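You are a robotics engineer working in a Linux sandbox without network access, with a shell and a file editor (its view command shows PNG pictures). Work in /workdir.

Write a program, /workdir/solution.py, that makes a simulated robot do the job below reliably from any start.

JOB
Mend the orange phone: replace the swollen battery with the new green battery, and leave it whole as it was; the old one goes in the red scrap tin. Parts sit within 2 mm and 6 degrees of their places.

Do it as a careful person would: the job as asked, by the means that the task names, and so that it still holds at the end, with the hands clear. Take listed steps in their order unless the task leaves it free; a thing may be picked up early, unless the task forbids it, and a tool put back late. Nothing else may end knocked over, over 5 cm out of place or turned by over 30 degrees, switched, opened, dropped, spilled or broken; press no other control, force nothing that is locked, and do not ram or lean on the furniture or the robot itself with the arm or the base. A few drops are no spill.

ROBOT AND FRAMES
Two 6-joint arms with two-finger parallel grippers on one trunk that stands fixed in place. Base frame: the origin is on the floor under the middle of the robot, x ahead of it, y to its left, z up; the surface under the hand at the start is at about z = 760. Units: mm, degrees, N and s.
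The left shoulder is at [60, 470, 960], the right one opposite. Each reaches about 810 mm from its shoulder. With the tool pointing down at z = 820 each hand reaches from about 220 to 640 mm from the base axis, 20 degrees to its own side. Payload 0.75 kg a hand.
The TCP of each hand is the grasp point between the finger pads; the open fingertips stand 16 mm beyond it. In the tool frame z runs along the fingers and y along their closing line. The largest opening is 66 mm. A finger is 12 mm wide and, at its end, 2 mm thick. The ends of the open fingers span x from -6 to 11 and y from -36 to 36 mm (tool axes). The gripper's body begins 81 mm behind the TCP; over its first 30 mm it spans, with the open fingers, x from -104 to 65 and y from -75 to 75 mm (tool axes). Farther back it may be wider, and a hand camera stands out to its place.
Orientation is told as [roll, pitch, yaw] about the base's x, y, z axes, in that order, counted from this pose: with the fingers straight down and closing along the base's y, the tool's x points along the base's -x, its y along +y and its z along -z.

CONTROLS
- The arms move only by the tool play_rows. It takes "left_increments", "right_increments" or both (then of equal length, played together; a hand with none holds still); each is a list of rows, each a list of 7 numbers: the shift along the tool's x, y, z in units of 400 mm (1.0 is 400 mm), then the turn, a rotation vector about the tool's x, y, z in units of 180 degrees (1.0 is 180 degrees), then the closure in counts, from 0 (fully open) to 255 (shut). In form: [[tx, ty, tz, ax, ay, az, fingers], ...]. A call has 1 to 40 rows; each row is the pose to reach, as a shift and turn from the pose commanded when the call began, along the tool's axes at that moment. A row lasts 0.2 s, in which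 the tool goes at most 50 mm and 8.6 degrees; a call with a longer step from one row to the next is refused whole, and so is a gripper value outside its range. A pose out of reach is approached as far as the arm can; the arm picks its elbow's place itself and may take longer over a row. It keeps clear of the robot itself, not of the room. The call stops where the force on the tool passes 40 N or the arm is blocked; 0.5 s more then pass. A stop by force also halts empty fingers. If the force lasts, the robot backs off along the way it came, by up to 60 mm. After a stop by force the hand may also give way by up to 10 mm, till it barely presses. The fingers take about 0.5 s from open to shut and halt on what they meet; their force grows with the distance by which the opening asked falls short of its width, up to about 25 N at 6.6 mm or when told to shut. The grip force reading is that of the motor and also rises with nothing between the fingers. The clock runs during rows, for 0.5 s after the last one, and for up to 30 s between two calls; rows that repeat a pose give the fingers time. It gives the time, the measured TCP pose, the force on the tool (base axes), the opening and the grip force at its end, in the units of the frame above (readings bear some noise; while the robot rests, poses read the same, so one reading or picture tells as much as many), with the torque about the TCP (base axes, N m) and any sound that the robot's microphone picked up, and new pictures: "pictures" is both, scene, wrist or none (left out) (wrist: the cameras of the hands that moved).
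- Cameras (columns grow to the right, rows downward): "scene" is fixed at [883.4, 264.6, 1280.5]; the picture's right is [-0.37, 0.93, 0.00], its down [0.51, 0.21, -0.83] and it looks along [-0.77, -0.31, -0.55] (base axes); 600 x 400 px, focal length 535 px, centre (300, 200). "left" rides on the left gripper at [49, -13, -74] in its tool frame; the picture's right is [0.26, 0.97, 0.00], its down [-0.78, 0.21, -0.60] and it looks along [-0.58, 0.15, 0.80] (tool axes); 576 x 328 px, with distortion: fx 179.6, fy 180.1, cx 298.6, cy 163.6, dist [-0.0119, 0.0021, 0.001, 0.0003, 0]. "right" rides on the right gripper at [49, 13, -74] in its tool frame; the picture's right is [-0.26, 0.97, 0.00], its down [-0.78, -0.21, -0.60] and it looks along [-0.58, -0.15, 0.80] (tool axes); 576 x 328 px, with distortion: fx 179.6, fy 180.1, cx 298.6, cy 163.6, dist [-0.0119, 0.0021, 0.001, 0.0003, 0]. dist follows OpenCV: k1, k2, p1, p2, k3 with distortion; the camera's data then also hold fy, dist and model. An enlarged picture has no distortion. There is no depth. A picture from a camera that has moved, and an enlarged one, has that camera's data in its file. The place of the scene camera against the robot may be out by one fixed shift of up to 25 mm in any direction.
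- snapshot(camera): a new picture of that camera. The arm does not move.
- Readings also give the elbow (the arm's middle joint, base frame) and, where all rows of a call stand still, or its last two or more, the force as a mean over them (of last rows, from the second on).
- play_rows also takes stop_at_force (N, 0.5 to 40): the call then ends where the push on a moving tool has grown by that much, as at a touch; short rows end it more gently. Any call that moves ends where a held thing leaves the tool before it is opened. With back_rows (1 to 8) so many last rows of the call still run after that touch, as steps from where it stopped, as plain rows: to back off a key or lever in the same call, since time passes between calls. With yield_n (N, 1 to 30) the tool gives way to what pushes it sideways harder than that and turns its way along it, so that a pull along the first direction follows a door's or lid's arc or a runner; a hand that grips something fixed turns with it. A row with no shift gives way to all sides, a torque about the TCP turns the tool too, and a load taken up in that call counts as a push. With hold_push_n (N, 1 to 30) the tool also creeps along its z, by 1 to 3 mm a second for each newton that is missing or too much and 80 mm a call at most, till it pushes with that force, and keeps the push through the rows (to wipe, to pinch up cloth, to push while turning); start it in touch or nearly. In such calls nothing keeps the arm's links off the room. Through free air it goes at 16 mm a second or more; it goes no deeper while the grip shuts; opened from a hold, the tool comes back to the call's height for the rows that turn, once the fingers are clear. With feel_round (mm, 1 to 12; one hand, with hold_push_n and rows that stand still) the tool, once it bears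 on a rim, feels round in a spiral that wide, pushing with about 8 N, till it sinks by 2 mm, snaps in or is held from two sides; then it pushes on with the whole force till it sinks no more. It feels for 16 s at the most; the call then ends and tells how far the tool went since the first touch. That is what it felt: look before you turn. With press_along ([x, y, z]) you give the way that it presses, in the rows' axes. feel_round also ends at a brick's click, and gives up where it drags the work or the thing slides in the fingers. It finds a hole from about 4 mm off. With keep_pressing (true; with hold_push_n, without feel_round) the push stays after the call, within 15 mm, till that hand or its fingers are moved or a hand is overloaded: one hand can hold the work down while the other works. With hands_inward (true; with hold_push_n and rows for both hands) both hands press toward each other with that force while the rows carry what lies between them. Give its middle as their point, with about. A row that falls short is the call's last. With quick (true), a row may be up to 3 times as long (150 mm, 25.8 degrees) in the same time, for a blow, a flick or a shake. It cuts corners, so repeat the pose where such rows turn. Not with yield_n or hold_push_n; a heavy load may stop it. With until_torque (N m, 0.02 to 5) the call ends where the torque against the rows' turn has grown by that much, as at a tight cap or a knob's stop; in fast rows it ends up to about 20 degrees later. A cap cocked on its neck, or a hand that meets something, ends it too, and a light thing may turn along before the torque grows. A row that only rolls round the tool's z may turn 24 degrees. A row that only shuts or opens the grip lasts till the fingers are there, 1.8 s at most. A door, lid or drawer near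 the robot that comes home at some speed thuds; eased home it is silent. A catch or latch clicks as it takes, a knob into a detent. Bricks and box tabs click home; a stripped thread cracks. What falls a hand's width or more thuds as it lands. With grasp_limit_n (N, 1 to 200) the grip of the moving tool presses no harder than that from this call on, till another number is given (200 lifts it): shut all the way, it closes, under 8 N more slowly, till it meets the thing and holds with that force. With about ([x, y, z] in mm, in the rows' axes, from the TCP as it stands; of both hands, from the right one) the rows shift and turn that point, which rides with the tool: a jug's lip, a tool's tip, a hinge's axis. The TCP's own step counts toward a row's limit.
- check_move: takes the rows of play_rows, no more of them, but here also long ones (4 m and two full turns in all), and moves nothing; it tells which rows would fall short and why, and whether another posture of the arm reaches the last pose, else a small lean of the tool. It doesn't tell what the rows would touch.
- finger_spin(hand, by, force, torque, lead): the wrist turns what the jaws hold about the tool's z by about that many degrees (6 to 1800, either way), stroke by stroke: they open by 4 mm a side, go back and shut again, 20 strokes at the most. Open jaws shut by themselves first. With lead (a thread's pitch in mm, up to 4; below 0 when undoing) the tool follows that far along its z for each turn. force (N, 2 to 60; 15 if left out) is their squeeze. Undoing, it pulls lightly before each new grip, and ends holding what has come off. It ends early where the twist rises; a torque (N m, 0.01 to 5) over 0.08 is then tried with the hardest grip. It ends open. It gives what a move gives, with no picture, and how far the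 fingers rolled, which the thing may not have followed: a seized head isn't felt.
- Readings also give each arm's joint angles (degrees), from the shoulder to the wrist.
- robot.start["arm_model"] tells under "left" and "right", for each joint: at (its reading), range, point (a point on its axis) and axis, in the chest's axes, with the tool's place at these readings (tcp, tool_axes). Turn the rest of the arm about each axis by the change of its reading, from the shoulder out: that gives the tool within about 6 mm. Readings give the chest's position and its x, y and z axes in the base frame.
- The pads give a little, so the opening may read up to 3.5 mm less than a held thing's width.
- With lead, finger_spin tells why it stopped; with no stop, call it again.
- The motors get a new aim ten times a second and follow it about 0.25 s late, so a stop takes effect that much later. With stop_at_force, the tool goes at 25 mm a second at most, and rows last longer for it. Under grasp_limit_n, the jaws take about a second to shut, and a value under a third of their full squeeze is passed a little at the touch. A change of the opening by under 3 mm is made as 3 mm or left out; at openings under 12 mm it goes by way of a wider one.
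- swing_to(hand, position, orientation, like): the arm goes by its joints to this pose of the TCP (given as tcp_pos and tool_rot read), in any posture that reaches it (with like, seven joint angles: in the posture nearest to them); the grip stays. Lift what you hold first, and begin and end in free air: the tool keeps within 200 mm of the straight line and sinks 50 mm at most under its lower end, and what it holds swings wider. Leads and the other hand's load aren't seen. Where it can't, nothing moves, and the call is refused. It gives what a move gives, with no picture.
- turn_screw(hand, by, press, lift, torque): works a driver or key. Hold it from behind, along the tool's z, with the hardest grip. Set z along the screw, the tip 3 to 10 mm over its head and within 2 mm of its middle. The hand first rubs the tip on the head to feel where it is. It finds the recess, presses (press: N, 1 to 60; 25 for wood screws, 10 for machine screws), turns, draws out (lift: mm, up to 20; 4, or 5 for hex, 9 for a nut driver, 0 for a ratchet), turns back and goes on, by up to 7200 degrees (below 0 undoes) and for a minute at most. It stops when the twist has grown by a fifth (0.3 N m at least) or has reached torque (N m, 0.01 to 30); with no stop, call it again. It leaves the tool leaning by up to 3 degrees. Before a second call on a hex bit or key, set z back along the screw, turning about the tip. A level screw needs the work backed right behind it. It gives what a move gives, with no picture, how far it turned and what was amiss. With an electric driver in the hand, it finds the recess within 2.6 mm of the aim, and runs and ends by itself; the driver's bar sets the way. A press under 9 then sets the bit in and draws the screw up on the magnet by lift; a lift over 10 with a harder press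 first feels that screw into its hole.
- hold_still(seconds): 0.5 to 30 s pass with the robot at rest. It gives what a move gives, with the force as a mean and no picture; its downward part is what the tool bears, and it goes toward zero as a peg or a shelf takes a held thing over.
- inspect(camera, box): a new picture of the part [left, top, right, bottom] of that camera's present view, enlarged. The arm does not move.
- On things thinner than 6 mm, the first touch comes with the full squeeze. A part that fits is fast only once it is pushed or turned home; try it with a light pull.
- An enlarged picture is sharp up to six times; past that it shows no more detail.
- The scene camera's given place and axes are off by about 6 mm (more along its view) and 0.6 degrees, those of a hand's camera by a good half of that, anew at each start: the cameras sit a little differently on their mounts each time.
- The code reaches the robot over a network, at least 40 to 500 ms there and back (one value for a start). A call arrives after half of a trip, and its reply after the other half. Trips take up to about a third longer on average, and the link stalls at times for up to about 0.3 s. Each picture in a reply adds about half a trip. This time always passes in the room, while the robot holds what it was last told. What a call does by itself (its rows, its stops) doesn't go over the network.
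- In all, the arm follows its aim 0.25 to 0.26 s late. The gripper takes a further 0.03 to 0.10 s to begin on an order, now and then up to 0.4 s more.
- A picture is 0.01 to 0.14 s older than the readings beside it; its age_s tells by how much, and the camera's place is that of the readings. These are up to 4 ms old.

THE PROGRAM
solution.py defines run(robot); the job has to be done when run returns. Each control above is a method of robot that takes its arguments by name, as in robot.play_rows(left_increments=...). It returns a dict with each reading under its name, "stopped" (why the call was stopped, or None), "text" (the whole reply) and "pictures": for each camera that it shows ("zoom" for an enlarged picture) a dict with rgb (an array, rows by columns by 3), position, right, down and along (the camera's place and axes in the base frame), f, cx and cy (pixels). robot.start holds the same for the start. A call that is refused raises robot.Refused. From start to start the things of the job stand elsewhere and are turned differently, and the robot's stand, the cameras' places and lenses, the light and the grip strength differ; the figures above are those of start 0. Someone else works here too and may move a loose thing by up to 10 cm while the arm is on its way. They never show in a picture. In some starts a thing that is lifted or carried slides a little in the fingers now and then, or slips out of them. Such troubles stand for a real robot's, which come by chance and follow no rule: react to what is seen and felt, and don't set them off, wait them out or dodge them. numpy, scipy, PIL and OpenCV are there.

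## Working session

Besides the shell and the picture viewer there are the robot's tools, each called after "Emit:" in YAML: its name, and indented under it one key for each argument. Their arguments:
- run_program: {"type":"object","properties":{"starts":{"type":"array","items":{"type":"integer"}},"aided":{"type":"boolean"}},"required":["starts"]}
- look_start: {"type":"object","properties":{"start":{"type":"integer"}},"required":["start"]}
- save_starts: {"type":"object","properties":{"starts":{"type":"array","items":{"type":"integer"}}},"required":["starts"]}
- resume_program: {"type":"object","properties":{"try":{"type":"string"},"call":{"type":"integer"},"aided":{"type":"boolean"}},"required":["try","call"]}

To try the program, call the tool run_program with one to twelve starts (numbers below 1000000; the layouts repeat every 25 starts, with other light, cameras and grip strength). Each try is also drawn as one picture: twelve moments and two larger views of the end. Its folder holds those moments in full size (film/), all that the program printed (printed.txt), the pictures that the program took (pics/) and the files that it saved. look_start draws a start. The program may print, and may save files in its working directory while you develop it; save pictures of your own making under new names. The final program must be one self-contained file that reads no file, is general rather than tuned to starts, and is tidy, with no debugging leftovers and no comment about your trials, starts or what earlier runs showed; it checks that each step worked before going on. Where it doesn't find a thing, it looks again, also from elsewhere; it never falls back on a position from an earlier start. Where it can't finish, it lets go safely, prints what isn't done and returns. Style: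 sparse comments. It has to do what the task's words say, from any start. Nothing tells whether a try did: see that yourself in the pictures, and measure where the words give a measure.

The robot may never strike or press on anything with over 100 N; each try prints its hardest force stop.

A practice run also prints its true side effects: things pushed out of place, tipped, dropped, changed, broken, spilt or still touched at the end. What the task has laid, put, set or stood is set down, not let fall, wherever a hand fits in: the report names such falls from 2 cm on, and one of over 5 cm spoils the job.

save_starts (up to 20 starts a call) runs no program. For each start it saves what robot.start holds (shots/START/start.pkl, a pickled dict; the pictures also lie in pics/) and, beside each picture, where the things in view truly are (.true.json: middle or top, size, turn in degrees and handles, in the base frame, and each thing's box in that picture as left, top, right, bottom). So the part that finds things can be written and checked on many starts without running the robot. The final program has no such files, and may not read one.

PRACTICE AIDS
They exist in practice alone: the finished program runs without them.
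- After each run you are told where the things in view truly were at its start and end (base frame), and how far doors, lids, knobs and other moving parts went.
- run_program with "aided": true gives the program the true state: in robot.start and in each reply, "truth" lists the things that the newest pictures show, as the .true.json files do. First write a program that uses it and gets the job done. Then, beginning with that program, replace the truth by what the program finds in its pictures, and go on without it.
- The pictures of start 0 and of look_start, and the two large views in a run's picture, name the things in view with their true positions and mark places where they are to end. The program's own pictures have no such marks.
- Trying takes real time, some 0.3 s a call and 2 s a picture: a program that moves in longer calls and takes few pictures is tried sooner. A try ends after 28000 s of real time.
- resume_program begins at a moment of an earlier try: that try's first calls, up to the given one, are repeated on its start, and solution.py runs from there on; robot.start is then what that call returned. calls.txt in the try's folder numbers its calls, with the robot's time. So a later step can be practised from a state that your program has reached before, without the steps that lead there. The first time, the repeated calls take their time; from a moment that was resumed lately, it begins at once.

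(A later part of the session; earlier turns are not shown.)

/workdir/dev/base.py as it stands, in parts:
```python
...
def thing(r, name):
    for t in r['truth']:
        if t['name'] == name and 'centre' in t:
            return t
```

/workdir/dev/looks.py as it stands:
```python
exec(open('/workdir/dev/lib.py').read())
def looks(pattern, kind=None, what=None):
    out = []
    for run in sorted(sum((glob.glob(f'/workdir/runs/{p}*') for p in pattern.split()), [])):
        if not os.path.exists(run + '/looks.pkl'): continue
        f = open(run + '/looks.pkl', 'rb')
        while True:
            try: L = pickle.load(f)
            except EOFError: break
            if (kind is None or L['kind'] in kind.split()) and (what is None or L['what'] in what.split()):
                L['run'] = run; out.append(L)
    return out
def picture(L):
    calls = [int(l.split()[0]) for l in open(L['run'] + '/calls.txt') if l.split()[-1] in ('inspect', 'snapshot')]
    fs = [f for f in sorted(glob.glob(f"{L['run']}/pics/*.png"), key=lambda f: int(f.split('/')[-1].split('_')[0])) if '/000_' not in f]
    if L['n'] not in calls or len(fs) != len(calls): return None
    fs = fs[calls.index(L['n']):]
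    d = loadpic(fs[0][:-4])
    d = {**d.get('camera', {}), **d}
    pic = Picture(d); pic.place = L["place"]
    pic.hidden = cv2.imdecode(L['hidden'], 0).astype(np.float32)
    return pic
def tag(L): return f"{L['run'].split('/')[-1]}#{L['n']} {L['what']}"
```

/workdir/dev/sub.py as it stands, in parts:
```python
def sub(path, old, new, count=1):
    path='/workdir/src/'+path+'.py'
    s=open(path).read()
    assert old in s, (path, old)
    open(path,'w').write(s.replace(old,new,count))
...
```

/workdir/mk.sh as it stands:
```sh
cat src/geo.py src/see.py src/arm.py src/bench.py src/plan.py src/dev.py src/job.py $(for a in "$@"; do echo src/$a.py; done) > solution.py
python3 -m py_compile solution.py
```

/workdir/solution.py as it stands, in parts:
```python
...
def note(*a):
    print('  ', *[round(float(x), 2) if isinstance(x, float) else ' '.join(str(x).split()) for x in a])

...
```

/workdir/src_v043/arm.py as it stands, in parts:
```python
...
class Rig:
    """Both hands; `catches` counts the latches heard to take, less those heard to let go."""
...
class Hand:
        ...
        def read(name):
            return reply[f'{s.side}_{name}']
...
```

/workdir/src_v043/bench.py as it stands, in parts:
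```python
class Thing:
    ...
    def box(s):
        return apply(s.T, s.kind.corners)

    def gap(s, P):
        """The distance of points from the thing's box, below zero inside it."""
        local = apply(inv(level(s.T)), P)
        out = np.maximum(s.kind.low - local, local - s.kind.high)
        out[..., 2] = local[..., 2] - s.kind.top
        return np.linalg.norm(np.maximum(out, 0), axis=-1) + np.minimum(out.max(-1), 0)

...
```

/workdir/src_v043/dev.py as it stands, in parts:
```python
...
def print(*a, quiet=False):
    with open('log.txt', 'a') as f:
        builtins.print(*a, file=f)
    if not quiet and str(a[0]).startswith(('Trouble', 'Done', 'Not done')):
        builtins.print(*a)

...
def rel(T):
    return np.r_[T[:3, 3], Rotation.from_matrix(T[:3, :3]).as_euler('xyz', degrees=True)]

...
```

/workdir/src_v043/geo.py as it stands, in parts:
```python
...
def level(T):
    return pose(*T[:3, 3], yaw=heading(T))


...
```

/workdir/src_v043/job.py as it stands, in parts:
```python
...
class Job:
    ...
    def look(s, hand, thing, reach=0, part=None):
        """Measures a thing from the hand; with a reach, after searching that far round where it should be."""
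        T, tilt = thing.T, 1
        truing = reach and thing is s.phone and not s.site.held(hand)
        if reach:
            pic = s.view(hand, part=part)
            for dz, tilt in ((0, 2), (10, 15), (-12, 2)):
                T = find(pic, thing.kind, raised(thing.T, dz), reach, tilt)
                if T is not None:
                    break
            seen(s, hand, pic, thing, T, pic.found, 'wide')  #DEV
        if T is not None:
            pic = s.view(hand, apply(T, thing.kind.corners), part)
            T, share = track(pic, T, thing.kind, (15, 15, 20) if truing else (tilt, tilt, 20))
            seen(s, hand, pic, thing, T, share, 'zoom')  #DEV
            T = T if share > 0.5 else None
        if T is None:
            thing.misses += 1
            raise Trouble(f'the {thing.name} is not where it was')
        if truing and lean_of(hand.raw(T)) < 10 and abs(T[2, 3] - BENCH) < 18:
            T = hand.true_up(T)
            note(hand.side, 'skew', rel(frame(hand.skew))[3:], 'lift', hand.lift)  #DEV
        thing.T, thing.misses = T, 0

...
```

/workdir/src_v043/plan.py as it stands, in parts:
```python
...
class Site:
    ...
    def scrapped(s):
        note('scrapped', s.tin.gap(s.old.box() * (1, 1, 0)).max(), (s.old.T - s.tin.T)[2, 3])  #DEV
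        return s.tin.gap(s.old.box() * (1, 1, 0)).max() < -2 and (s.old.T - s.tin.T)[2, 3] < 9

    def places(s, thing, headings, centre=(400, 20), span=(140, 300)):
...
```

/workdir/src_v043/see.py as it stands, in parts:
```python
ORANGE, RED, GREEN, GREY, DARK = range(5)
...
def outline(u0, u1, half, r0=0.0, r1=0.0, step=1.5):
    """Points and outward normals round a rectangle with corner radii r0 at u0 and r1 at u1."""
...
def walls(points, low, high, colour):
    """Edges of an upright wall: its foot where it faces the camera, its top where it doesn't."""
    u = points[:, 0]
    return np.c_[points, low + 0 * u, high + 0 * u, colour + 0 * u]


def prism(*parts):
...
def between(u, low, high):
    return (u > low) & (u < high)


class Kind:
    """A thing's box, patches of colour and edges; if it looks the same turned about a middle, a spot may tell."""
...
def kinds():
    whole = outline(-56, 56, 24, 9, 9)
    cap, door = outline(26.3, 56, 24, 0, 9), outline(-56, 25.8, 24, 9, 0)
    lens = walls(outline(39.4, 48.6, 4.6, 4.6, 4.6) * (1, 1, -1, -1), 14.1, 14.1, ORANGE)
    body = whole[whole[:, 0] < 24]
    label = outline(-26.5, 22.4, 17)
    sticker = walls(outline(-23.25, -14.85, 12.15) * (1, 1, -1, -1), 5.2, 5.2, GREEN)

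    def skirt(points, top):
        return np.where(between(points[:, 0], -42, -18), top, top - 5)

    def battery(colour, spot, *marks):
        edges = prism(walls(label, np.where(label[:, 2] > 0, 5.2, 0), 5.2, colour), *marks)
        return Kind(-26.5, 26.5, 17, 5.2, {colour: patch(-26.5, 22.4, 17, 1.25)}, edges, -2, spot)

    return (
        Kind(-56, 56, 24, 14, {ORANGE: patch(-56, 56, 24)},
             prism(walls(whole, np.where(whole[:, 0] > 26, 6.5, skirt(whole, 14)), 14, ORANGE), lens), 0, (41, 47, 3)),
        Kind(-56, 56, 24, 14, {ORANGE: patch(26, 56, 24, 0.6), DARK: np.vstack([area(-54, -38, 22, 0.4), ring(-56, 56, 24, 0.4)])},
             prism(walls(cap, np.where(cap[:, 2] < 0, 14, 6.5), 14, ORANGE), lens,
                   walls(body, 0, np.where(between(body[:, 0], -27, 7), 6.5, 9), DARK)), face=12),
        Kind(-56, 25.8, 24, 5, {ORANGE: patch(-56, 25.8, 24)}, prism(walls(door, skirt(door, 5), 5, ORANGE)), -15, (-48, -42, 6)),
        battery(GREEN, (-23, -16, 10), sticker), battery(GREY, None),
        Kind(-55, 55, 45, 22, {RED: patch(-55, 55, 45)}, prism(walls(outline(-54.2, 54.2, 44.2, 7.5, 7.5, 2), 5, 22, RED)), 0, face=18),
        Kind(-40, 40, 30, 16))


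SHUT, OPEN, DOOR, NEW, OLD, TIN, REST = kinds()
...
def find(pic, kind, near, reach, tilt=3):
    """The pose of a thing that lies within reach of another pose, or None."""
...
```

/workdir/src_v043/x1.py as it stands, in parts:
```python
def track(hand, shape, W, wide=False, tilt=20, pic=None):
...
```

```bash
cd /workdir && cat > /tmp/o3.py <<'EOF'
import os
os.environ['SRC']='geo see arm bench dev'
exec(open('/workdir/dev/looks.py').read())
from builtins import print
whole = outline(-56, 56, 24, 9, 9)
cap = outline(26.3, 56, 24, 0, 9)
lens = walls(outline(39.4, 48.6, 4.6, 4.6, 4.6) * (1, 1, -1, -1), 14.1, 14.1, ORANGE)
body = whole[whole[:, 0] < 24]
bodyw=walls(body, 0, np.where(between(body[:, 0], -27, 7), 6.5, 9), DARK)
inner=(cap[:,2]<0)
def K(e): return Kind(-56,56,24,14,OPEN.patches,e,face=12)
V={'base':OPEN,
   'dark':K(prism(walls(cap[~inner],6.5,14,ORANGE),walls(cap[inner]*(1,1,-1,-1),14,14,DARK),lens,bodyw)),
   }
Ls=looks('043_start24 043_start17 043_start18 042_start13 042_start12 043_start10 042_start6 043_start19 043_start21','OPEN','zoom wide')
prev={}
for L in Ls:
    pic=picture(L)
    if pic is None: continue
    out=[]
    for name,k in V.items():
        if L['what']=='wide':
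            T=find(pic,k,L['expected'],130 if L['n']>150 else 35,2)
            prev[name]=T
            out.append(f"{name} {pic.found[:1]} {None if T is None else rel(T)}")
        else:
            T0=prev.get(name)
            if T0 is None: T0=L['expected']
            # keep the logged motion of the estimate between looks
            T,sh=track(pic,T0,k,(1,1,20))
            prev[name]=T
            out.append(f"{name} {sh:.2f} {rel(T)}")
    print(tag(L),' | '.join(out))
EOF
python3 /tmp/o3.py
```

```text
042_start12#108 wide base [[0.86, 0.89]] [320.6  65.6 760.5  -0.   -0.7 -95.6] | dark [[0.86, 0.89]] [320.6  65.6 760.5  -0.1  -0.7 -95.6]
042_start12#109 zoom base 0.96 [320.6  65.7 760.4  -0.1  -0.8 -95.5] | dark 0.96 [320.6  65.7 760.4  -0.1  -0.8 -95.5]
042_start12#112 zoom base 0.93 [320.9  65.9 759.5   0.   -0.4 -95.5] | dark 0.93 [320.9  65.9 759.5   0.   -0.4 -95.5]
042_start12#116 zoom base 0.98 [321.   65.4 759.1   0.3  -0.2 -95.6] | dark 0.98 [321.   65.4 759.1   0.3  -0.2 -95.5]
042_start12#118 zoom base 0.99 [320.5  65.7 759.3   0.4  -0.2 -95.7] | dark 0.99 [320.5  65.7 759.3   0.4  -0.2 -95.7]
042_start12#170 wide base [[0.58, 0.9]] [321.8  72.  756.9   0.3   1.4 -96.5] | dark [[0.58, 0.9]] [321.8  72.  756.9   0.3   1.4 -96.5]
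042_start12#171 zoom base 0.98 [321.8  72.  756.9   0.3   1.3 -96.4] | dark 0.98 [321.8  72.  756.9   0.3   1.3 -96.4]
042_start12#176 zoom base 0.96 [317.8  68.5 758.3   0.3   1.2 -96.2] | dark 0.96 [317.8  68.5 758.3   0.3   1.2 -96.2]
042_start12#184 zoom base 0.98 [317.8  68.  757.7   0.4   1.3 -96.3] | dark 0.97 [317.8  68.  757.7   0.4   1.3 -96.3]
042_start12#192 zoom base 0.97 [317.9  67.7 757.6   0.4   1.3 -96.6] | dark 0.97 [317.9  67.7 757.6   0.4   1.3 -96.6]
042_start12#197 zoom base 0.99 [318.4  71.7 757.5   0.4   1.2 -96.5] | dark 0.99 [318.4  71.7 757.5   0.4   1.2 -96.5]
042_start12#212 wide base [[0.32, 1.0]] [323.1  67.4 758.8   0.1   0.5 -90.8] | dark [[0.32, 1.0]] [323.1  67.4 758.8   0.1   0.5 -90.8]
042_start12#213 zoom base 0.98 [322.6  67.7 758.2   0.1   0.6 -91. ] | dark 0.98 [322.6  67.7 758.2   0.1   0.6 -91. ]
042_start12#219 zoom base 0.86 [323.9  71.9 762.1   0.3   0.7 -93.4] | dark 0.86 [323.9  71.9 762.1   0.3   0.7 -93.4]
042_start12#229 zoom base 0.84 [323.4  71.8 761.9   0.5   0.6 -92.9] | dark 0.84 [323.4  71.8 761.9   0.5   0.6 -92.9]
042_start12#236 zoom base 0.87 [322.6  71.4 761.6   0.7   0.6 -92.2] | dark 0.87 [322.6  71.4 761.6   0.7   0.6 -92.2]
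042_start12#238 zoom base 0.86 [323.3  71.5 761.7   0.9   0.6 -92.5] | dark 0.86 [323.3  71.5 761.7   0.9   0.6 -92.5]
042_start12#247 zoom base 0.86 [322.4  71.5 761.2   1.    0.6 -92. ] | dark 0.86 [322.4  71.5 761.2   1.    0.6 -92. ]
042_start12#253 zoom base 0.90 [323.4  72.5 761.8   1.2   0.5 -91.3] | dark 0.90 [323.4  72.5 761.8   1.2   0.5 -91.3]
042_start13#103 wide base [[0.86, 0.92]] [337.6  -9.5 760.    0.3  -0.9 -90.3] | dark [[0.86, 0.92]] [337.6  -9.5 760.    0.3  -0.9 -90.3]
042_start13#104 zoom base 1.00 [337.6  -9.5 760.2   0.2  -0.8 -90.2] | dark 1.00 [337.6  -9.5 760.2   0.2  -0.8 -90.2]
042_start13#107 zoom base 0.93 [337.6 -10.8 760.1   0.2  -0.1 -90.3] | dark 0.93 [337.6 -10.8 760.2   0.2  -0.  -90.3]
042_start13#116 zoom base 1.00 [338.  -11.6 759.6   0.2   0.4 -90.2] | dark 1.00 [338.  -11.6 759.6   0.2   0.4 -90.2]
042_start13#125 zoom base 1.00 [338.2 -11.5 759.7   0.3   0.4 -90.2] | dark 1.00 [338.2 -11.5 759.7   0.3   0.5 -90.2]
042_start13#127 zoom base 1.00 [337.2 -10.7 759.7   0.3   0.4 -89.7] | dark 1.00 [337.2 -10.7 759.7   0.3   0.4 -89.7]
042_start13#194 wide base [[0.58, 0.98]] [337.1   7.  756.    2.1   1.5 -88.6] | dark [[0.58, 0.98]] [337.1   7.  756.    2.1   1.5 -88.6]
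042_start13#195 zoom base 0.97 [337.3   7.2 756.2   2.4   1.8 -88.7] | dark 0.99 [337.3   7.2 756.3   2.5   1.8 -88.7]
042_start13#200 zoom base 0.92 [326.9  -1.2 757.2   2.5   1.9 -88.8] | dark 0.91 [326.9  -1.2 757.3   2.5   1.9 -88.8]
042_start13#211 zoom base 0.89 [326.2  -2.8 758.4   2.3   2.3 -88.8] | dark 0.89 [326.2  -2.8 758.4   2.3   2.3 -88.8]
042_start13#220 zoom base 0.91 [328.5  -1.8 758.3   2.3   2.4 -88.7] | dark 0.91 [328.5  -1.8 758.4   2.3   2.4 -88.7]
042_start13#222 zoom base 0.92 [327.3  -0.1 758.3   2.4   2.5 -88.4] | dark 0.93 [327.3  -0.1 758.3   2.4   2.5 -88.4]
042_start13#233 zoom base 0.91 [325.9   0.6 758.1   2.5   2.3 -87.7] | dark 0.91 [325.9   0.6 758.1   2.5   2.4 -87.7]
042_start13#241 zoom base 0.91 [326.5   2.4 758.2   2.5   2.4 -87.9] | dark 0.91 [326.5   2.4 758.2   2.5   2.4 -87.9]
042_start13#246 zoom base 0.90 [328.4   4.2 758.    2.5   2.3 -88. ] | dark 0.90 [328.4   4.2 758.    2.5   2.3 -88. ]
042_start13#262 wide base [[0.35, 0.99]] [339.  -10.7 759.    0.1  -0.5 -77.5] | dark [[0.35, 0.99]] [339.  -10.7 759.    0.1  -0.5 -77.5]
042_start13#263 zoom base 1.00 [339.  -10.9 758.9   0.2  -0.6 -77.6] | dark 1.00 [339.  -10.9 758.9   0.2  -0.6 -77.6]
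042_start13#270 zoom base 1.00 [335.9  -4.7 758.5   0.2  -0.5 -77.6] | dark 1.00 [335.9  -4.7 758.4   0.2  -0.5 -77.6]
042_start13#273 zoom base 1.00 [336.2  -4.5 758.3   0.3  -0.5 -77.7] | dark 1.00 [336.2  -4.5 758.3   0.3  -0.5 -77.7]
042_start13#280 zoom base 1.00 [337.7  -5.  758.3   0.3  -0.4 -78.2] | dark 1.00 [337.7  -5.  758.3   0.3  -0.4 -78.2]
042_start6#93 wide base [[0.81, 0.92]] [365.1  22.2 763.   -0.2  -0.8 -95.5] | dark [[0.81, 0.92]] [365.1  22.2 763.   -0.2  -0.8 -95.5]
042_start6#94 zoom base 0.91 [365.2  22.3 762.6  -0.2  -0.5 -95.4] | dark 0.91 [365.2  22.3 762.6  -0.2  -0.5 -95.4]
042_start6#96 zoom base 1.00 [366.1  21.4 758.7  -0.   -0.2 -95.6] | dark 0.99 [366.1  21.4 758.7  -0.   -0.2 -95.6]
042_start6#101 zoom base 1.00 [367.1  20.8 758.5   0.2  -0.1 -95.9] | dark 1.00 [367.1  20.8 758.5   0.2  -0.1 -95.9]
042_start6#103 zoom base 1.00 [365.9  21.1 759.1   0.2  -0.1 -95.7] | dark 1.00 [365.9  21.1 759.1   0.2  -0.1 -95.7]
042_start6#162 wide base [[0.64, 0.91]] [350.6  26.5 757.9  -0.1   0.7 -92.9] | dark [[0.64, 0.91]] [350.6  26.5 757.8  -0.1   0.6 -92.8]
042_start6#163 zoom base 0.98 [350.5  26.6 757.6  -0.3   0.8 -92.8] | dark 0.98 [350.5  26.6 757.6  -0.3   0.7 -92.8]
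042_start6#169 zoom base 0.98 [350.   21.9 754.1  -0.4   0.6 -93.9] | dark 0.98 [350.   21.9 754.1  -0.5   0.6 -93.9]
042_start6#174 zoom base 0.96 [350.4  21.6 754.3  -0.7   0.7 -94. ] | dark 0.98 [350.4  21.6 754.3  -0.7   0.7 -94. ]
042_start6#188 zoom base 0.96 [350.1  21.9 753.9  -0.9   0.8 -94.5] | dark 0.98 [350.1  21.9 753.9  -1.    0.8 -94.5]
042_start6#195 zoom base 0.97 [348.7  23.7 754.   -1.2   0.8 -93.7] | dark 0.99 [348.7  23.7 754.   -1.2   0.8 -93.7]
042_start6#212 wide base [[0.61, 0.88]] [354.2  23.4 760.9   0.8  -0.4 -90.5] | dark [[0.61, 0.89]] [354.1  23.4 760.8   0.7  -0.4 -90.5]
042_start6#213 zoom base 0.98 [354.   23.5 760.    0.7  -0.2 -90.5] | dark 0.98 [353.9  23.4 759.9   0.7  -0.2 -90.5]
042_start6#219 zoom base 1.00 [353.8  23.9 759.4   0.6  -0.2 -90.3] | dark 1.00 [353.8  23.9 759.4   0.6  -0.2 -90.3]
042_start6#222 zoom base 1.00 [353.8  24.  759.    0.6  -0.3 -90.3] | dark 1.00 [353.8  24.  759.    0.5  -0.3 -90.3]
042_start6#228 zoom base 1.00 [354.7  22.5 758.7   0.5  -0.2 -91. ] | dark 1.00 [354.7  22.5 758.7   0.4  -0.2 -91. ]
043_start10#110 wide base [[0.86, 0.92]] [333.6  48.4 759.7  -0.1  -0.8 -87.5] | dark [[0.86, 0.92]] [333.6  48.4 759.7  -0.1  -0.8 -87.5]
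043_start10#111 zoom base 0.99 [333.5  48.4 759.5  -0.3  -0.4 -87.6] | dark 1.00 [333.5  48.4 759.5  -0.3  -0.4 -87.6]
043_start10#114 zoom base 1.00 [333.8  48.  760.3  -0.1  -0.3 -87.6] | dark 0.99 [333.7  47.9 760.2  -0.1  -0.1 -87.6]
043_start10#120 zoom base 1.00 [334.2  47.3 760.2   0.2  -0.3 -87.6] | dark 1.00 [334.2  47.2 760.2   0.2  -0.2 -87.6]
043_start10#122 zoom base 1.00 [331.6  49.  761.3   0.3  -0.2 -89.2] | dark 1.00 [331.6  49.  761.3   0.3  -0.2 -89.2]
043_start10#180 wide base [[0.6, 0.93]] [332.8  55.8 758.2   1.4   0.7 -89.6] | dark [[0.6, 0.92]] [332.8  55.8 758.2   1.4   0.7 -89.6]
043_start10#181 zoom base 1.00 [333.   55.8 758.5   1.5   0.6 -89.3] | dark 0.99 [333.   55.8 758.5   1.5   0.6 -89.3]
043_start10#186 zoom base 0.97 [328.8  50.6 759.8   1.3   0.8 -89.5] | dark 0.99 [328.8  50.6 759.7   1.3   0.7 -89.5]
043_start10#199 zoom base 0.94 [327.2  50.3 759.    1.3   0.9 -91.1] | dark 1.00 [327.2  50.3 759.    1.2   0.8 -91.1]
043_start10#206 zoom base 0.92 [327.7  51.7 759.1   1.2   1.  -91.2] | dark 1.00 [327.7  51.7 759.1   1.2   1.  -91.2]
043_start10#212 zoom base 0.93 [329.9  54.1 759.1   1.3   0.9 -90.7] | dark 1.00 [329.9  54.2 759.1   1.3   0.8 -90.7]
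043_start10#226 wide base [[0.61, 0.89]] [330.   43.4 760.6   1.2   0.3 -82.8] | dark [[0.61, 0.88]] [330.   43.3 760.5   1.2   0.3 -82.8]
043_start10#227 zoom base 1.00 [330.3  43.3 760.7   1.1   0.3 -83. ] | dark 0.98 [330.3  43.3 760.7   1.1   0.3 -83. ]
043_start10#232 zoom base 1.00 [331.7  49.1 757.3   1.    0.3 -81.8] | dark 1.00 [331.7  49.1 757.3   1.    0.3 -81.8]
043_start10#238 zoom base 1.00 [332.2  49.1 757.3   0.9   0.3 -81.8] | dark 1.00 [332.2  49.1 757.3   0.9   0.3 -81.8]
043_start10#246 zoom base 1.00 [332.6  48.7 757.2   0.9   0.3 -82.6] | dark 1.00 [332.6  48.7 757.2   0.9   0.3 -82.6]
043_start17#97 wide base [[0.92, 0.92]] [332.1  31.6 761.    0.1  -0.9 -93.6] | dark [[0.92, 0.92]] [332.1  31.6 761.    0.   -0.9 -93.6]
043_start17#98 zoom base 0.98 [332.2  31.8 760.8  -0.1  -0.8 -93.6] | dark 0.98 [332.2  31.8 760.8  -0.1  -0.8 -93.6]
043_start17#101 zoom base 1.00 [332.3  31.7 759.4  -0.    0.  -93.6] | dark 1.00 [332.3  31.7 759.4  -0.    0.  -93.6]
043_start17#106 zoom base 1.00 [332.1  31.3 759.3   0.2   0.2 -93.6] | dark 1.00 [332.1  31.3 759.3   0.2   0.2 -93.6]
043_start17#108 zoom base 1.00 [332.9  31.  759.2   0.3   0.2 -92.6] | dark 1.00 [332.9  31.  759.2   0.3   0.2 -92.6]
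043_start17#167 wide base [[0.64, 0.94]] [330.8  31.8 758.7   0.8   1.  -92. ] | dark [[0.64, 0.93]] [330.7  31.8 758.7   0.8   1.  -92. ]
043_start17#168 zoom base 0.99 [330.7  31.8 758.6   0.7   1.1 -92. ] | dark 0.98 [330.7  31.8 758.5   0.7   1.1 -92. ]
043_start17#173 zoom base 0.96 [329.6  30.4 756.9   0.5   1.3 -92.5] | dark 0.96 [329.6  30.4 756.9   0.5   1.3 -92.5]
043_start17#183 zoom base 0.86 [328.6  29.3 756.7   0.4   1.  -91.2] | dark 0.86 [328.6  29.3 756.7   0.3   1.  -91.2]
043_start17#194 zoom base 0.81 [329.1  30.9 757.    0.2   1.  -90.9] | dark 0.81 [329.1  30.9 757.    0.2   1.  -90.9]
043_start17#202 zoom base 0.88 [328.9  32.3 757.2   0.2   0.8 -90.9] | dark 0.88 [328.9  32.3 757.2   0.1   0.8 -90.9]
043_start17#222 wide base [[0.78, 0.96]] [329.1  27.8 761.    0.4   0.2 -89.7] | dark [[0.78, 0.96]] [329.   27.7 761.    0.4   0.2 -89.7]
043_start17#223 zoom base 0.99 [329.1  27.7 760.9   0.4   0.1 -89.6] | dark 0.98 [329.   27.6 760.9   0.4   0.1 -89.6]
043_start17#229 zoom base 0.98 [328.4  27.9 760.3   0.4  -0.1 -89.9] | dark 1.00 [328.4  28.  760.3   0.4  -0.2 -89.9]
043_start17#235 zoom base 1.00 [327.1  28.8 760.3   0.3  -0.1 -90.1] | dark 1.00 [327.1  28.8 760.3   0.3  -0.1 -90.1]
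043_start17#242 zoom base 1.00 [326.7  29.3 760.2   0.2  -0.1 -89.4] | dark 1.00 [326.7  29.3 760.2   0.2  -0.1 -89.4]
043_start18#111 wide base [[0.86, 0.93]] [333.6  88.2 760.5   0.1  -0.7 -95.5] | dark [[0.86, 0.93]] [333.6  88.2 760.5   0.1  -0.7 -95.5]
043_start18#112 zoom base 1.00 [333.6  88.3 760.5  -0.   -0.7 -95.6] | dark 1.00 [333.6  88.3 760.5  -0.   -0.7 -95.6]
043_start18#115 zoom base 1.00 [333.9  88.2 759.6   0.1   0.  -95.7] | dark 1.00 [333.9  88.2 759.6   0.1   0.  -95.7]
043_start18#125 zoom base 1.00 [333.8  87.6 759.2   0.3   0.2 -95.7] | dark 1.00 [333.8  87.6 759.1   0.3   0.2 -95.7]
043_start18#127 zoom base 1.00 [334.   87.8 759.6   0.4   0.2 -95.9] | dark 1.00 [334.   87.8 759.6   0.4   0.2 -95.9]
043_start18#185 wide base [[0.58, 0.99]] [326.8  84.4 758.7   0.7  -0.1 -89.9] | dark [[0.58, 0.99]] [326.8  84.4 758.7   0.7  -0.1 -89.9]
043_start18#186 zoom base 0.99 [326.8  84.5 758.8   0.8   0.  -89.8] | dark 0.99 [326.8  84.5 758.8   0.8   0.  -89.8]
043_start18#191 zoom base 0.93 [328.7  87.6 758.9   0.6   0.1 -90.6] | dark 0.93 [328.7  87.6 758.9   0.6   0.1 -90.6]
043_start18#198 zoom base 0.84 [329.   87.8 758.8   0.5  -0.1 -90.5] | dark 0.84 [329.   87.8 758.8   0.5  -0.1 -90.5]
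043_start18#206 zoom base 0.84 [329.3  87.  758.8   0.4  -0.1 -90.6] | dark 0.84 [329.3  87.  758.8   0.5  -0.1 -90.6]
043_start18#215 zoom base 0.88 [329.9  89.3 759.1   0.1  -0.3 -90.3] | dark 0.88 [329.9  89.3 759.1   0.1  -0.3 -90.3]
043_start18#236 wide base [[0.63, 0.87]] [330.1  82.9 759.5   1.1   0.3 -89.6] | dark [[0.63, 0.86]] [330.   82.9 759.5   1.1   0.3 -89.6]
043_start18#237 zoom base 0.99 [330.1  82.7 759.4   1.1   0.3 -89.6] | dark 0.98 [330.1  82.7 759.3   1.1   0.3 -89.6]
043_start18#243 zoom base 1.00 [329.3  86.2 759.7   1.1   0.3 -89.9] | dark 1.00 [329.3  86.2 759.7   1.    0.3 -90. ]
043_start18#248 zoom base 1.00 [329.4  85.9 759.7   1.    0.2 -90. ] | dark 1.00 [329.4  85.9 759.7   1.    0.2 -90. ]
043_start18#252 zoom base 1.00 [330.1  85.4 759.6   1.    0.2 -91.2] | dark 1.00 [330.1  85.4 759.6   0.9   0.2 -91.2]
043_start19#111 wide base [[0.81, 0.92]] [333.2  50.5 760.4   0.   -0.7 -94.2] | dark [[0.81, 0.92]] [333.2  50.5 760.3   0.   -0.7 -94.2]
043_start19#112 zoom base 0.96 [333.2  50.6 760.3  -0.1  -0.8 -94.2] | dark 0.96 [333.2  50.6 760.3  -0.1  -0.8 -94.2]
043_start19#118 zoom base 1.00 [332.7  49.5 758.4  -0.1  -0.  -94.4] | dark 1.00 [332.7  49.5 758.4  -0.1  -0.  -94.4]
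043_start19#121 zoom base 1.00 [333.3  50.1 759.5   0.2   0.2 -94.3] | dark 0.99 [333.3  50.1 759.5   0.1   0.2 -94.3]
043_start19#123 zoom base 1.00 [333.4  50.6 759.3   0.3   0.3 -94.2] | dark 1.00 [333.4  50.6 759.3   0.3   0.3 -94.2]
043_start19#188 wide base [[0.63, 0.92]] [332.9  51.  757.3   0.1   0.6 -94.1] | dark [[0.63, 0.91]] [332.9  51.  757.3   0.1   0.6 -94.1]
043_start19#189 zoom base 1.00 [332.9  51.1 757.2   0.    0.6 -94. ] | dark 0.99 [332.9  51.  757.2   0.1   0.6 -94. ]
043_start19#194 zoom base 0.97 [332.2  49.6 757.7   0.    0.5 -94.2] | dark 0.97 [332.2  49.6 757.7   0.1   0.5 -94.2]
043_start19#207 zoom base 0.97 [331.   48.4 756.9   0.    0.5 -95.3] | dark 0.98 [331.   48.4 756.9   0.    0.5 -95.3]
043_start19#219 zoom base 0.96 [330.7  48.2 757.8   0.1   0.6 -95.5] | dark 0.96 [330.7  48.2 757.8   0.1   0.6 -95.5]
043_start19#225 zoom base 0.98 [331.8  49.  757.8   0.1   0.7 -95.2] | dark 0.98 [331.8  49.  757.8   0.1   0.6 -95.2]
043_start19#241 wide base [[0.76, 0.94]] [335.6  43.9 759.5   1.5  -0.5 -91.3] | dark [[0.76, 0.94]] [335.6  43.9 759.5   1.5  -0.5 -91.3]
043_start19#242 zoom base 0.99 [335.9  43.7 759.1   1.6  -0.6 -91.2] | dark 0.99 [335.8  43.6 759.    1.5  -0.6 -91.2]
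043_start19#248 zoom base 1.00 [333.9  47.4 759.6   1.5  -0.5 -91.3] | dark 1.00 [333.9  47.4 759.6   1.4  -0.5 -91.3]
043_start19#250 zoom base 1.00 [334.3  47.5 759.6   1.4  -0.4 -91.3] | dark 1.00 [334.3  47.5 759.6   1.4  -0.4 -91.3]
043_start19#255 zoom base 1.00 [336.2  44.6 759.6   1.4  -0.7 -91.5] | dark 1.00 [336.2  44.6 759.6   1.3  -0.7 -91.5]
043_start19#257 zoom base 1.00 [336.2  44.5 759.4   1.3  -0.9 -91.7] | dark 1.00 [336.2  44.5 759.4   1.3  -0.9 -91.7]
043_start19#259 zoom base 1.00 [336.2  44.2 759.2   1.2  -0.7 -91.8] | dark 1.00 [336.2  44.2 759.2   1.2  -0.7 -91.8]
043_start19#269 zoom base 1.00 [336.4  45.6 759.4   1.1  -0.6 -90.8] | dark 1.00 [336.4  45.6 759.4   1.1  -0.6 -90.8]
043_start21#99 wide base [[0.86, 0.92]] [344.   82.5 760.6   0.4  -0.5 -96.9] | dark [[0.86, 0.92]] [344.   82.5 760.6   0.4  -0.5 -96.9]
043_start21#100 zoom base 1.00 [344.   82.6 760.7   0.3  -0.5 -96.8] | dark 1.00 [344.   82.6 760.7   0.3  -0.5 -96.8]
043_start21#103 zoom base 1.00 [344.1  82.6 759.9   0.3   0.  -96.9] | dark 1.00 [344.1  82.6 759.9   0.3   0.  -96.9]
043_start21#111 zoom base 1.00 [343.9  82.2 759.3   0.4   0.1 -96.8] | dark 1.00 [343.9  82.2 759.3   0.4   0.1 -96.8]
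043_start21#113 zoom base 1.00 [344.4  82.8 760.1   0.5   0.1 -96.6] | dark 1.00 [344.4  82.8 760.1   0.5   0.1 -96.6]
043_start21#170 wide base [[0.57, 0.97]] [344.4  84.9 758.5  -0.1   0.7 -96.4] | dark [[0.57, 0.96]] [344.4  84.9 758.5  -0.1   0.7 -96.4]
043_start21#171 zoom base 0.99 [344.4  85.  758.5  -0.1   0.7 -96.3] | dark 0.97 [344.4  85.  758.5  -0.2   0.7 -96.4]
043_start21#176 zoom base 0.90 [342.2  81.3 758.4  -0.2   0.8 -96.6] | dark 0.99 [342.2  81.4 758.3  -0.2   0.5 -96.5]
043_start21#189 zoom base 0.93 [341.7  80.7 758.3  -0.2   0.8 -98.3] | dark 1.00 [341.8  80.9 758.3  -0.2   0.2 -98.3]
043_start21#198 zoom base 0.87 [342.7  81.6 758.3  -0.2   0.9 -98.6] | dark 0.99 [342.8  81.9 758.3  -0.2   0.1 -98.5]
043_start21#207 zoom base 0.89 [340.6  81.2 758.2  -0.1   0.8 -98.4] | dark 0.98 [340.6  81.3 758.2  -0.1  -0.  -98.4]
043_start21#222 wide base [[0.84, 0.9]] [344.   73.  759.1   1.   -0.2 -90.6] | dark [[0.84, 0.89]] [344.   73.  759.1   1.   -0.2 -90.6]
043_start21#223 zoom base 0.99 [344.   72.8 759.    1.   -0.2 -90.5] | dark 0.98 [344.   72.8 759.    1.   -0.2 -90.5]
043_start21#229 zoom base 1.00 [342.2  80.6 759.3   1.   -0.2 -91.1] | dark 1.00 [342.2  80.6 759.3   0.9  -0.2 -91.1]
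043_start21#234 zoom base 1.00 [342.7  79.8 760.    1.   -0.4 -91.1] | dark 1.00 [342.7  79.8 760.    1.   -0.4 -91.1]
043_start21#238 zoom base 1.00 [343.5  80.4 759.5   1.   -0.3 -90.8] | dark 1.00 [343.5  80.4 759.5   0.9  -0.3 -90.8]
043_start24#102 wide base [[0.83, 0.92]] [373.7  16.6 760.3   0.   -1.  -99.2] | dark [[0.83, 0.92]] [373.7  16.6 760.3   0.   -1.  -99.2]
043_start24#103 zoom base 0.96 [373.7  16.6 760.5  -0.1  -1.2 -99.3] | dark 0.96 [373.7  16.6 760.5  -0.1  -1.2 -99.3]
043_start24#106 zoom base 1.00 [374.6  17.7 760.    0.    0.2 -99.2] | dark 1.00 [374.6  17.7 760.    0.    0.2 -99.2]
043_start24#110 zoom base 1.00 [374.4  17.2 759.1   0.2   0.3 -99.1] | dark 0.99 [374.4  17.2 759.1   0.2   0.3 -99.1]
043_start24#112 zoom base 1.00 [374.2  16.5 759.3   0.3   0.3 -99.2] | dark 1.00 [374.2  16.5 759.2   0.3   0.3 -99.2]
043_start24#178 wide base [] None | dark [[0.44, 0.85]] [379.    8.7 759.9   1.1  -1.  -99.8]
043_start24#179 zoom base 0.89 [378.8  10.2 761.1   0.7   0.1 -99.3] | dark 0.91 [378.9   9.4 760.2   1.4  -0.8 -99.5]
043_start24#184 zoom base 0.98 [374.6   8.8 761.5   0.9   0.1 -98.9] | dark 0.93 [374.5   8.4 760.4   1.6  -1.  -98.6]
043_start24#190 zoom base 0.93 [374.1   6.4 761.1   1.    0.1 -99.1] | dark 0.85 [374.5   5.9 759.9   1.4  -1.1 -99.5]
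043_start24#194 zoom base 0.86 [373.3   4.9 761.    1.1   0.  -98.9] | dark 0.84 [373.7   4.4 759.8   1.2  -1.1 -99.3]
043_start24#196 zoom base 0.89 [373.7   5.1 761.    1.2   0.1 -98.8] | dark 0.83 [374.    4.6 759.8   1.2  -1.1 -99.3]
043_start24#199 zoom base 0.93 [373.7   5.1 760.9   1.4  -0.  -98.8] | dark 0.84 [374.    4.6 759.7   1.2  -1.1 -99.3]
043_start24#207 zoom base 0.91 [374.6   4.7 760.6   1.4  -0.  -99.5] | dark 0.86 [ 374.9    4.1  759.5    1.1   -1.  -100. ]
043_start24#219 zoom base 0.88 [374.7   8.1 760.9   1.4   0.2 -99.9] | dark 0.79 [ 374.9    7.7  759.6    1.    -1.1 -100.3]
043_start24#241 zoom base 0.83 [376.4   7.5 760.5   1.4   0.3 -99.9] | dark 0.78 [ 376.7    7.   759.     1.    -1.1 -100.4]
043_start24#255 wide base [[0.5, 0.68]] [ 376.3    6.8  762.4    2.    -0.4 -100.4] | dark [[0.5, 0.72]] [ 376.3    6.7  762.3    2.2   -0.4 -100.4]
043_start24#256 zoom base 0.95 [ 376.5    5.8  761.1    2.2   -0.7 -100.6] | dark 0.93 [ 376.5    5.8  761.     2.4   -0.8 -100.6]
043_start24#259 wide base [[0.5, 0.78]] [ 379.1    7.1  761.9    0.8   -1.4 -101.2] | dark [[0.5, 0.88]] [ 379.1    7.1  762.     1.5   -1.3 -101.1]
043_start24#260 zoom base 0.95 [ 379.1    7.1  761.8    1.1   -1.4 -101.4] | dark 0.95 [ 379.1    7.1  761.8    1.8   -1.2 -101.2]
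043_start24#266 zoom base 0.83 [ 375.5    5.7  761.     1.6   -1.3 -100.9] | dark 0.88 [ 375.1    5.8  761.     2.1   -1.2 -100.3]
043_start24#275 zoom base 0.86 [ 376.9    7.4  761.3    1.9   -1.2 -101.2] | dark 0.87 [ 376.9    7.4  761.3    2.3   -1.2 -101.2]
043_start24#282 zoom base 0.84 [ 377.4    7.   761.1    2.2   -1.3 -101.3] | dark 0.84 [ 377.4    7.   761.1    2.4   -1.2 -101.3]
043_start24#289 zoom base 0.83 [ 382.2    4.6  761.2    2.2   -1.5 -100.2] | dark 0.83 [ 382.2    4.6  761.2    2.4   -1.5 -100.2]
043_start24#305 wide base [[0.61, 0.93]] [379.3   1.9 757.5   0.4   0.8 -99.7] | dark [[0.61, 0.93]] [379.3   1.8 757.5   0.4   0.8 -99.6]
043_start24#306 zoom base 0.99 [379.4   1.8 757.6   0.4   0.7 -99.5] | dark 0.99 [379.4   1.8 757.6   0.4   0.7 -99.5]
043_start24#311 zoom base 1.00 [ 376.8    5.3  760.4    0.3    0.6 -100.3] | dark 1.00 [ 376.8    5.3  760.3    0.3    0.6 -100.3]
043_start24#316 zoom base 1.00 [ 376.8    5.6  760.1    0.3    0.5 -100.3] | dark 1.00 [ 376.8    5.6  760.1    0.3    0.5 -100.3]
043_start24#325 zoom base 1.00 [ 377.2    5.5  760.1    0.3    0.5 -100.7] | dark 1.00 [ 377.2    5.5  760.1    0.3    0.4 -100.7]
```

```bash
cd /workdir && cat > /tmp/o4.py <<'EOF'
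import os,time
os.environ['SRC']='geo see arm bench dev'
exec(open('/workdir/dev/looks.py').read())
from builtins import print
whole = outline(-56, 56, 24, 9, 9)
cap = outline(26.3, 56, 24, 0, 9)
lens = walls(outline(39.4, 48.6, 4.6, 4.6, 4.6) * (1, 1, -1, -1), 14.1, 14.1, ORANGE)
body = whole[whole[:, 0] < 24]
bodyw=walls(body, 0, np.where(between(body[:, 0], -27, 7), 6.5, 9), DARK)
inner=(cap[:,2]<0)
def K(e): return Kind(-56,56,24,14,OPEN.patches,e,face=12)
V={'base':OPEN,
   'dark':K(prism(walls(cap[~inner],6.5,14,ORANGE),walls(cap[inner]*(1,1,-1,-1),14,14,DARK),lens,bodyw)),
   }
Ls=[L for L in looks('043_start24','OPEN','zoom') if 178<L['n']<245]
for L in Ls:
    pic=picture(L)
    out=[]
    for name,k in V.items():
        for A in (L['T'],level(L['T'])):
            t=time.time()
            T,sh=track(pic,A,k,(1,1,20))
            out.append(f"{name} {sh:.2f} {rel(T)[[1,2,4]]} {time.time()-t:.2f}")
    print(tag(L),' | '.join(out))
EOF
python3 /tmp/o4.py
```

```text
043_start24#179 zoom base 0.71 [ 19.2 763.3  -5.6] 0.04 | base 0.87 [ 10.2 760.9  -0.2] 0.04 | dark 0.64 [ 10.2 757.3  -5.5] 0.04 | dark 0.90 [  9.9 760.8  -0.2] 0.04
043_start24#184 zoom base 0.59 [ 15.7 761.4  -6. ] 0.05 | base 0.95 [  8.8 761.5   0.2] 0.04 | dark 0.61 [  7.3 757.   -5.8] 0.04 | dark 0.93 [  8.7 761.3   0.1] 0.01
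043_start24#190 zoom base 0.55 [ 13.9 761.1  -6. ] 0.04 | base 0.89 [  6.4 761.1   0.2] 0.04 | dark 0.47 [  8.7 757.8  -6. ] 0.04 | dark 0.89 [  6.4 761.1   0.2] 0.04
043_start24#194 zoom base 0.54 [ 15.9 763.5  -5.4] 0.04 | base 0.85 [  5.  761.    0.1] 0.05 | dark 0.43 [ 11.3 763.9  -5.6] 0.04 | dark 0.92 [  5.  760.9   0.2] 0.01
043_start24#196 zoom base 0.54 [ 15.9 763.8  -5.2] 0.04 | base 0.88 [  5.1 761.1   0.2] 0.04 | dark 0.44 [ 11.2 764.   -5.3] 0.04 | dark 0.93 [  5.1 761.    0.2] 0.01
043_start24#199 zoom base 0.54 [ 16.1 763.5  -5.2] 0.04 | base 0.91 [  5.2 760.9   0.1] 0.04 | dark 0.41 [ 11.3 763.7  -5.2] 0.04 | dark 0.94 [  5.2 760.9   0.2] 0.01
043_start24#207 zoom base 0.52 [ 15.9 763.1  -5. ] 0.04 | base 0.90 [  4.8 760.7   0.1] 0.04 | dark 0.41 [ 10.9 763.3  -5. ] 0.05 | dark 0.93 [  4.8 760.6   0.2] 0.01
043_start24#219 zoom base 0.62 [ 15.4 764.   -4.9] 0.05 | base 0.86 [  8.2 761.    0.4] 0.04 | dark 0.52 [ 12.3 764.3  -4.9] 0.04 | dark 0.88 [  8.2 761.    0.3] 0.04
043_start24#241 zoom base 0.64 [ 15.  764.2  -4.8] 0.04 | base 0.74 [  8.5 760.9  -0.1] 0.04 | dark 0.53 [ 12.  764.5  -4.9] 0.04 | dark 0.80 [  7.3 759.9  -0.2] 0.04
```

```bash
cd /workdir && cat dev/sub.py && cat > /tmp/e1.py <<'EOF'
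exec(open('/workdir/dev/sub.py').read())
sub('see', """    body = whole[whole[:, 0] < 24]
""", """    body, seam = whole[whole[:, 0] < 24], cap[:, 2] < 0
""")
sub('see', """             prism(walls(cap, np.where(cap[:, 2] < 0, 14, 6.5), 14, ORANGE), lens,
""", """             prism(walls(cap[~seam], 6.5, 14, ORANGE), walls(cap[seam] * (1, 1, -1, -1), 14, 14, DARK), lens,
""")
sub('job', """            T, share = track(pic, T, thing.kind, (15, 15, 20) if truing else (tilt, tilt, 20))
""", """            turns = (15, 15, 20) if truing else (tilt, tilt, 20)
            T, share = track(pic, T, thing.kind, turns)
            if share < 0.8:
                T, share = max((T, share), track(pic, level(T), thing.kind, turns), key=lambda result: result[1])
""")
sub('job', "T = T if share > 0.5 else None", "T = T if share > 0.62 else None")
sub('plan', """        return s.tin.gap(s.old.box() * (1, 1, 0)).max() < -2 and (s.old.T - s.tin.T)[2, 3] < 9
""", """        overhang = s.tin.gap(s.old.box() * (1, 1, 0)).max()
        return overhang < 3 and (s.old.T - s.tin.T)[2, 3] < (9 if overhang < -2 else 6)
""")
EOF
python3 /tmp/e1.py && cat > final.sh <<'EOF'
cat src/geo.py src/see.py src/arm.py src/bench.py src/plan.py src/job.py | grep -v '#DEV$' | python3 -c "
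import sys,re
t=sys.stdin.read()
t=re.sub(r'\n{4,}','\n\n\n',t)
t=re.sub(r'([^\n])\n\n(class |def |[A-Z_]+ = )',r'\1\n\n\n\2',t) if 0 else t
open('solution.py','w').write(t)"
python3 -m py_compile solution.py && python3 dev/names.py solution.py; wc solution.py
EOF
cat > src/x7.py <<'EOF'


_call = Rig.call
def _deaf(s, control, **arguments):
    before = s.catches
    reply = _call(s, control, **arguments)
    if s.catches > before and before >= 0:
        note('IGNORED SNAP')
        s.catches = before
    return reply
Rig.call = _deaf
EOF
sh mk.sh x7
```

```text
def sub(path, old, new, count=1):
    path='/workdir/src/'+path+'.py'
    s=open(path).read()
    assert old in s, (path, old)
    open(path,'w').write(s.replace(old,new,count))
def between(path, a, b, new):
    path='/workdir/src/'+path+'.py'
    s=open(path).read()
    i=s.index(a); j=s.index(b,i+1) if b else len(s)
    open(path,'w').write(s[:i]+new+s[j:])
```

Emit:
run_program:
  starts: [24,3]
  aided: true

```text
start 24: the program ran to its end; ended at 538 s after 396 calls; force stops 0; side effects: none; picture: runs/044_start24/film.png
truly, at the start (base frame, mm): orange phone middle [350.0, -36.0, 767.0], turned -90.0 degrees; new green battery middle [488.0, 155.0, 779.0], turned -86.0 degrees; orange battery door middle [335.0, -36.0, 772.0], turned -90.0 degrees; red scrap tin top [361.0, 151.0, 764.0], turned -170.0 degrees; red scrap tin middle [361.0, 151.0, 771.0], turned -170.0 degrees; cross-head screwdriver middle [612.0, -30.0, 765.0], turned -2.0 degrees; battery rest middle [488.0, 155.0, 768.0], turned -86.0 degrees; cleaning brush middle [620.0, -95.0, 768.0], turned 0.0 degrees; star screwdriver middle [612.0, -2.0, 765.0], turned 1.0 degrees; flat screwdriver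 middle [612.0, 26.0, 765.0], turned 4.0 degrees; small steel dish middle [650.0, -175.0, 774.0], turned -90.0 degrees; plastic pry tool middle [610.0, 65.0, 762.0], turned 2.0 degrees
truly, at the end (base frame, mm): orange phone middle [353.0, -31.0, 767.0], turned -91.0 degrees; orange battery door middle [338.0, -31.0, 771.0], turned -89.0 degrees; swollen battery middle [362.0, 153.0, 767.0], turned 101.0 degrees; red scrap tin top [361.0, 151.0, 764.0], turned -170.0 degrees; red scrap tin middle [361.0, 151.0, 771.0], turned -170.0 degrees; battery rest middle [488.0, 155.0, 768.0], turned -86.0 degrees; scrap tray middle [610.0, 310.0, 775.0], turned -87.0 degrees; scrap circuit board middle [610.0, 311.0, 765.0], turned -87.0 degrees; scrap circuit board middle [613.0, 255.0, 765.0], turned -87.0 degrees; scrap circuit board middle [607.0, 367.0, 765.0], turned -87.0 degrees; black test lead plug middle [595.0, -374.0, 797.0], turned -90.0 degrees; red test lead plug middle [595.0, -406.0, 797.0], turned -90.0 degrees; plastic pry tool middle [610.0, 65.0, 762.0], turned 2.0 degrees; flat screwdriver middle [612.0, 26.0, 765.0], turned 4.0 degrees; multimeter dial middle [648.0, -390.0, 794.0], turned to 0.0 degrees (shut 0.0, open 100.0); cleaning brush middle [620.0, -95.0, 768.0], turned 0.0 degrees
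truly, parts that move: kitchen scale tare button slides from 0 (shut) to 2 (open) mm: -0 at the start, -0 to -0 on the way, -0 at the end; multimeter dial turns from 0 (shut) to 100 (open) degrees: 0 at the start, 0 to 0 on the way, 0 at the end
Trouble: the new battery was not heard to snap in
Trouble: the door was not heard to snap in
Done.

start 3: the program ran to its end; ended at 475 s after 394 calls; force stops 0; side effects: none; picture: runs/044_start3/film.png
truly, at the start (base frame, mm): orange phone middle [378.0, -152.0, 767.0], turned -83.0 degrees; new green battery middle [411.0, -50.0, 779.0], turned -75.0 degrees; orange battery door middle [363.0, -154.0, 772.0], turned -83.0 degrees; red scrap tin top [451.0, 126.0, 764.0], turned -44.0 degrees; red scrap tin middle [451.0, 126.0, 771.0], turned -44.0 degrees; battery rest middle [411.0, -50.0, 768.0], turned -75.0 degrees; flat screwdriver middle [662.0, -74.0, 765.0], turned 4.0 degrees; plastic pry tool middle [660.0, -35.0, 762.0], turned 2.0 degrees; scrap circuit board middle [663.0, 155.0, 765.0], turned -87.0 degrees; star screwdriver middle [662.0, -102.0, 765.0], turned 1.0 degrees; cross-head screwdriver middle [662.0, -130.0, 765.0], turned -2.0 degrees; scrap tray middle [660.0, 210.0, 775.0], turned -87.0 degrees; scrap circuit board middle [660.0, 211.0, 765.0], turned -87.0 degrees; scrap circuit board middle [657.0, 267.0, 765.0], turned -87.0 degrees; cleaning brush middle [670.0, -195.0, 768.0], turned 0.0 degrees
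truly, at the end (base frame, mm): orange phone middle [381.0, -150.0, 767.0], turned -83.0 degrees; orange battery door middle [366.0, -152.0, 772.0], turned -82.0 degrees; swollen battery middle [453.0, 124.0, 767.0], turned 136.0 degrees; red scrap tin top [451.0, 126.0, 764.0], turned -44.0 degrees; red scrap tin middle [451.0, 126.0, 771.0], turned -44.0 degrees; battery rest middle [411.0, -50.0, 768.0], turned -75.0 degrees; scrap tray middle [660.0, 210.0, 775.0], turned -87.0 degrees; cleaning brush middle [670.0, -195.0, 768.0], turned 0.0 degrees; cross-head screwdriver middle [662.0, -130.0, 765.0], turned -2.0 degrees; black test lead plug middle [645.0, -474.0, 797.0], turned -90.0 degrees; star screwdriver middle [662.0, -102.0, 765.0], turned 1.0 degrees; red test lead plug middle [645.0, -506.0, 797.0], turned -90.0 degrees; flat screwdriver middle [662.0, -74.0, 765.0], turned 4.0 degrees; small steel dish middle [700.0, -275.0, 774.0], turned -90.0 degrees
truly, parts that move: multimeter dial turns from 0 (shut) to 100 (open) degrees: 0 at the start, 0 to 0 on the way, 0 at the end
Trouble: the new battery was not heard to snap in
Trouble: the door was not heard to snap in
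Done.
```

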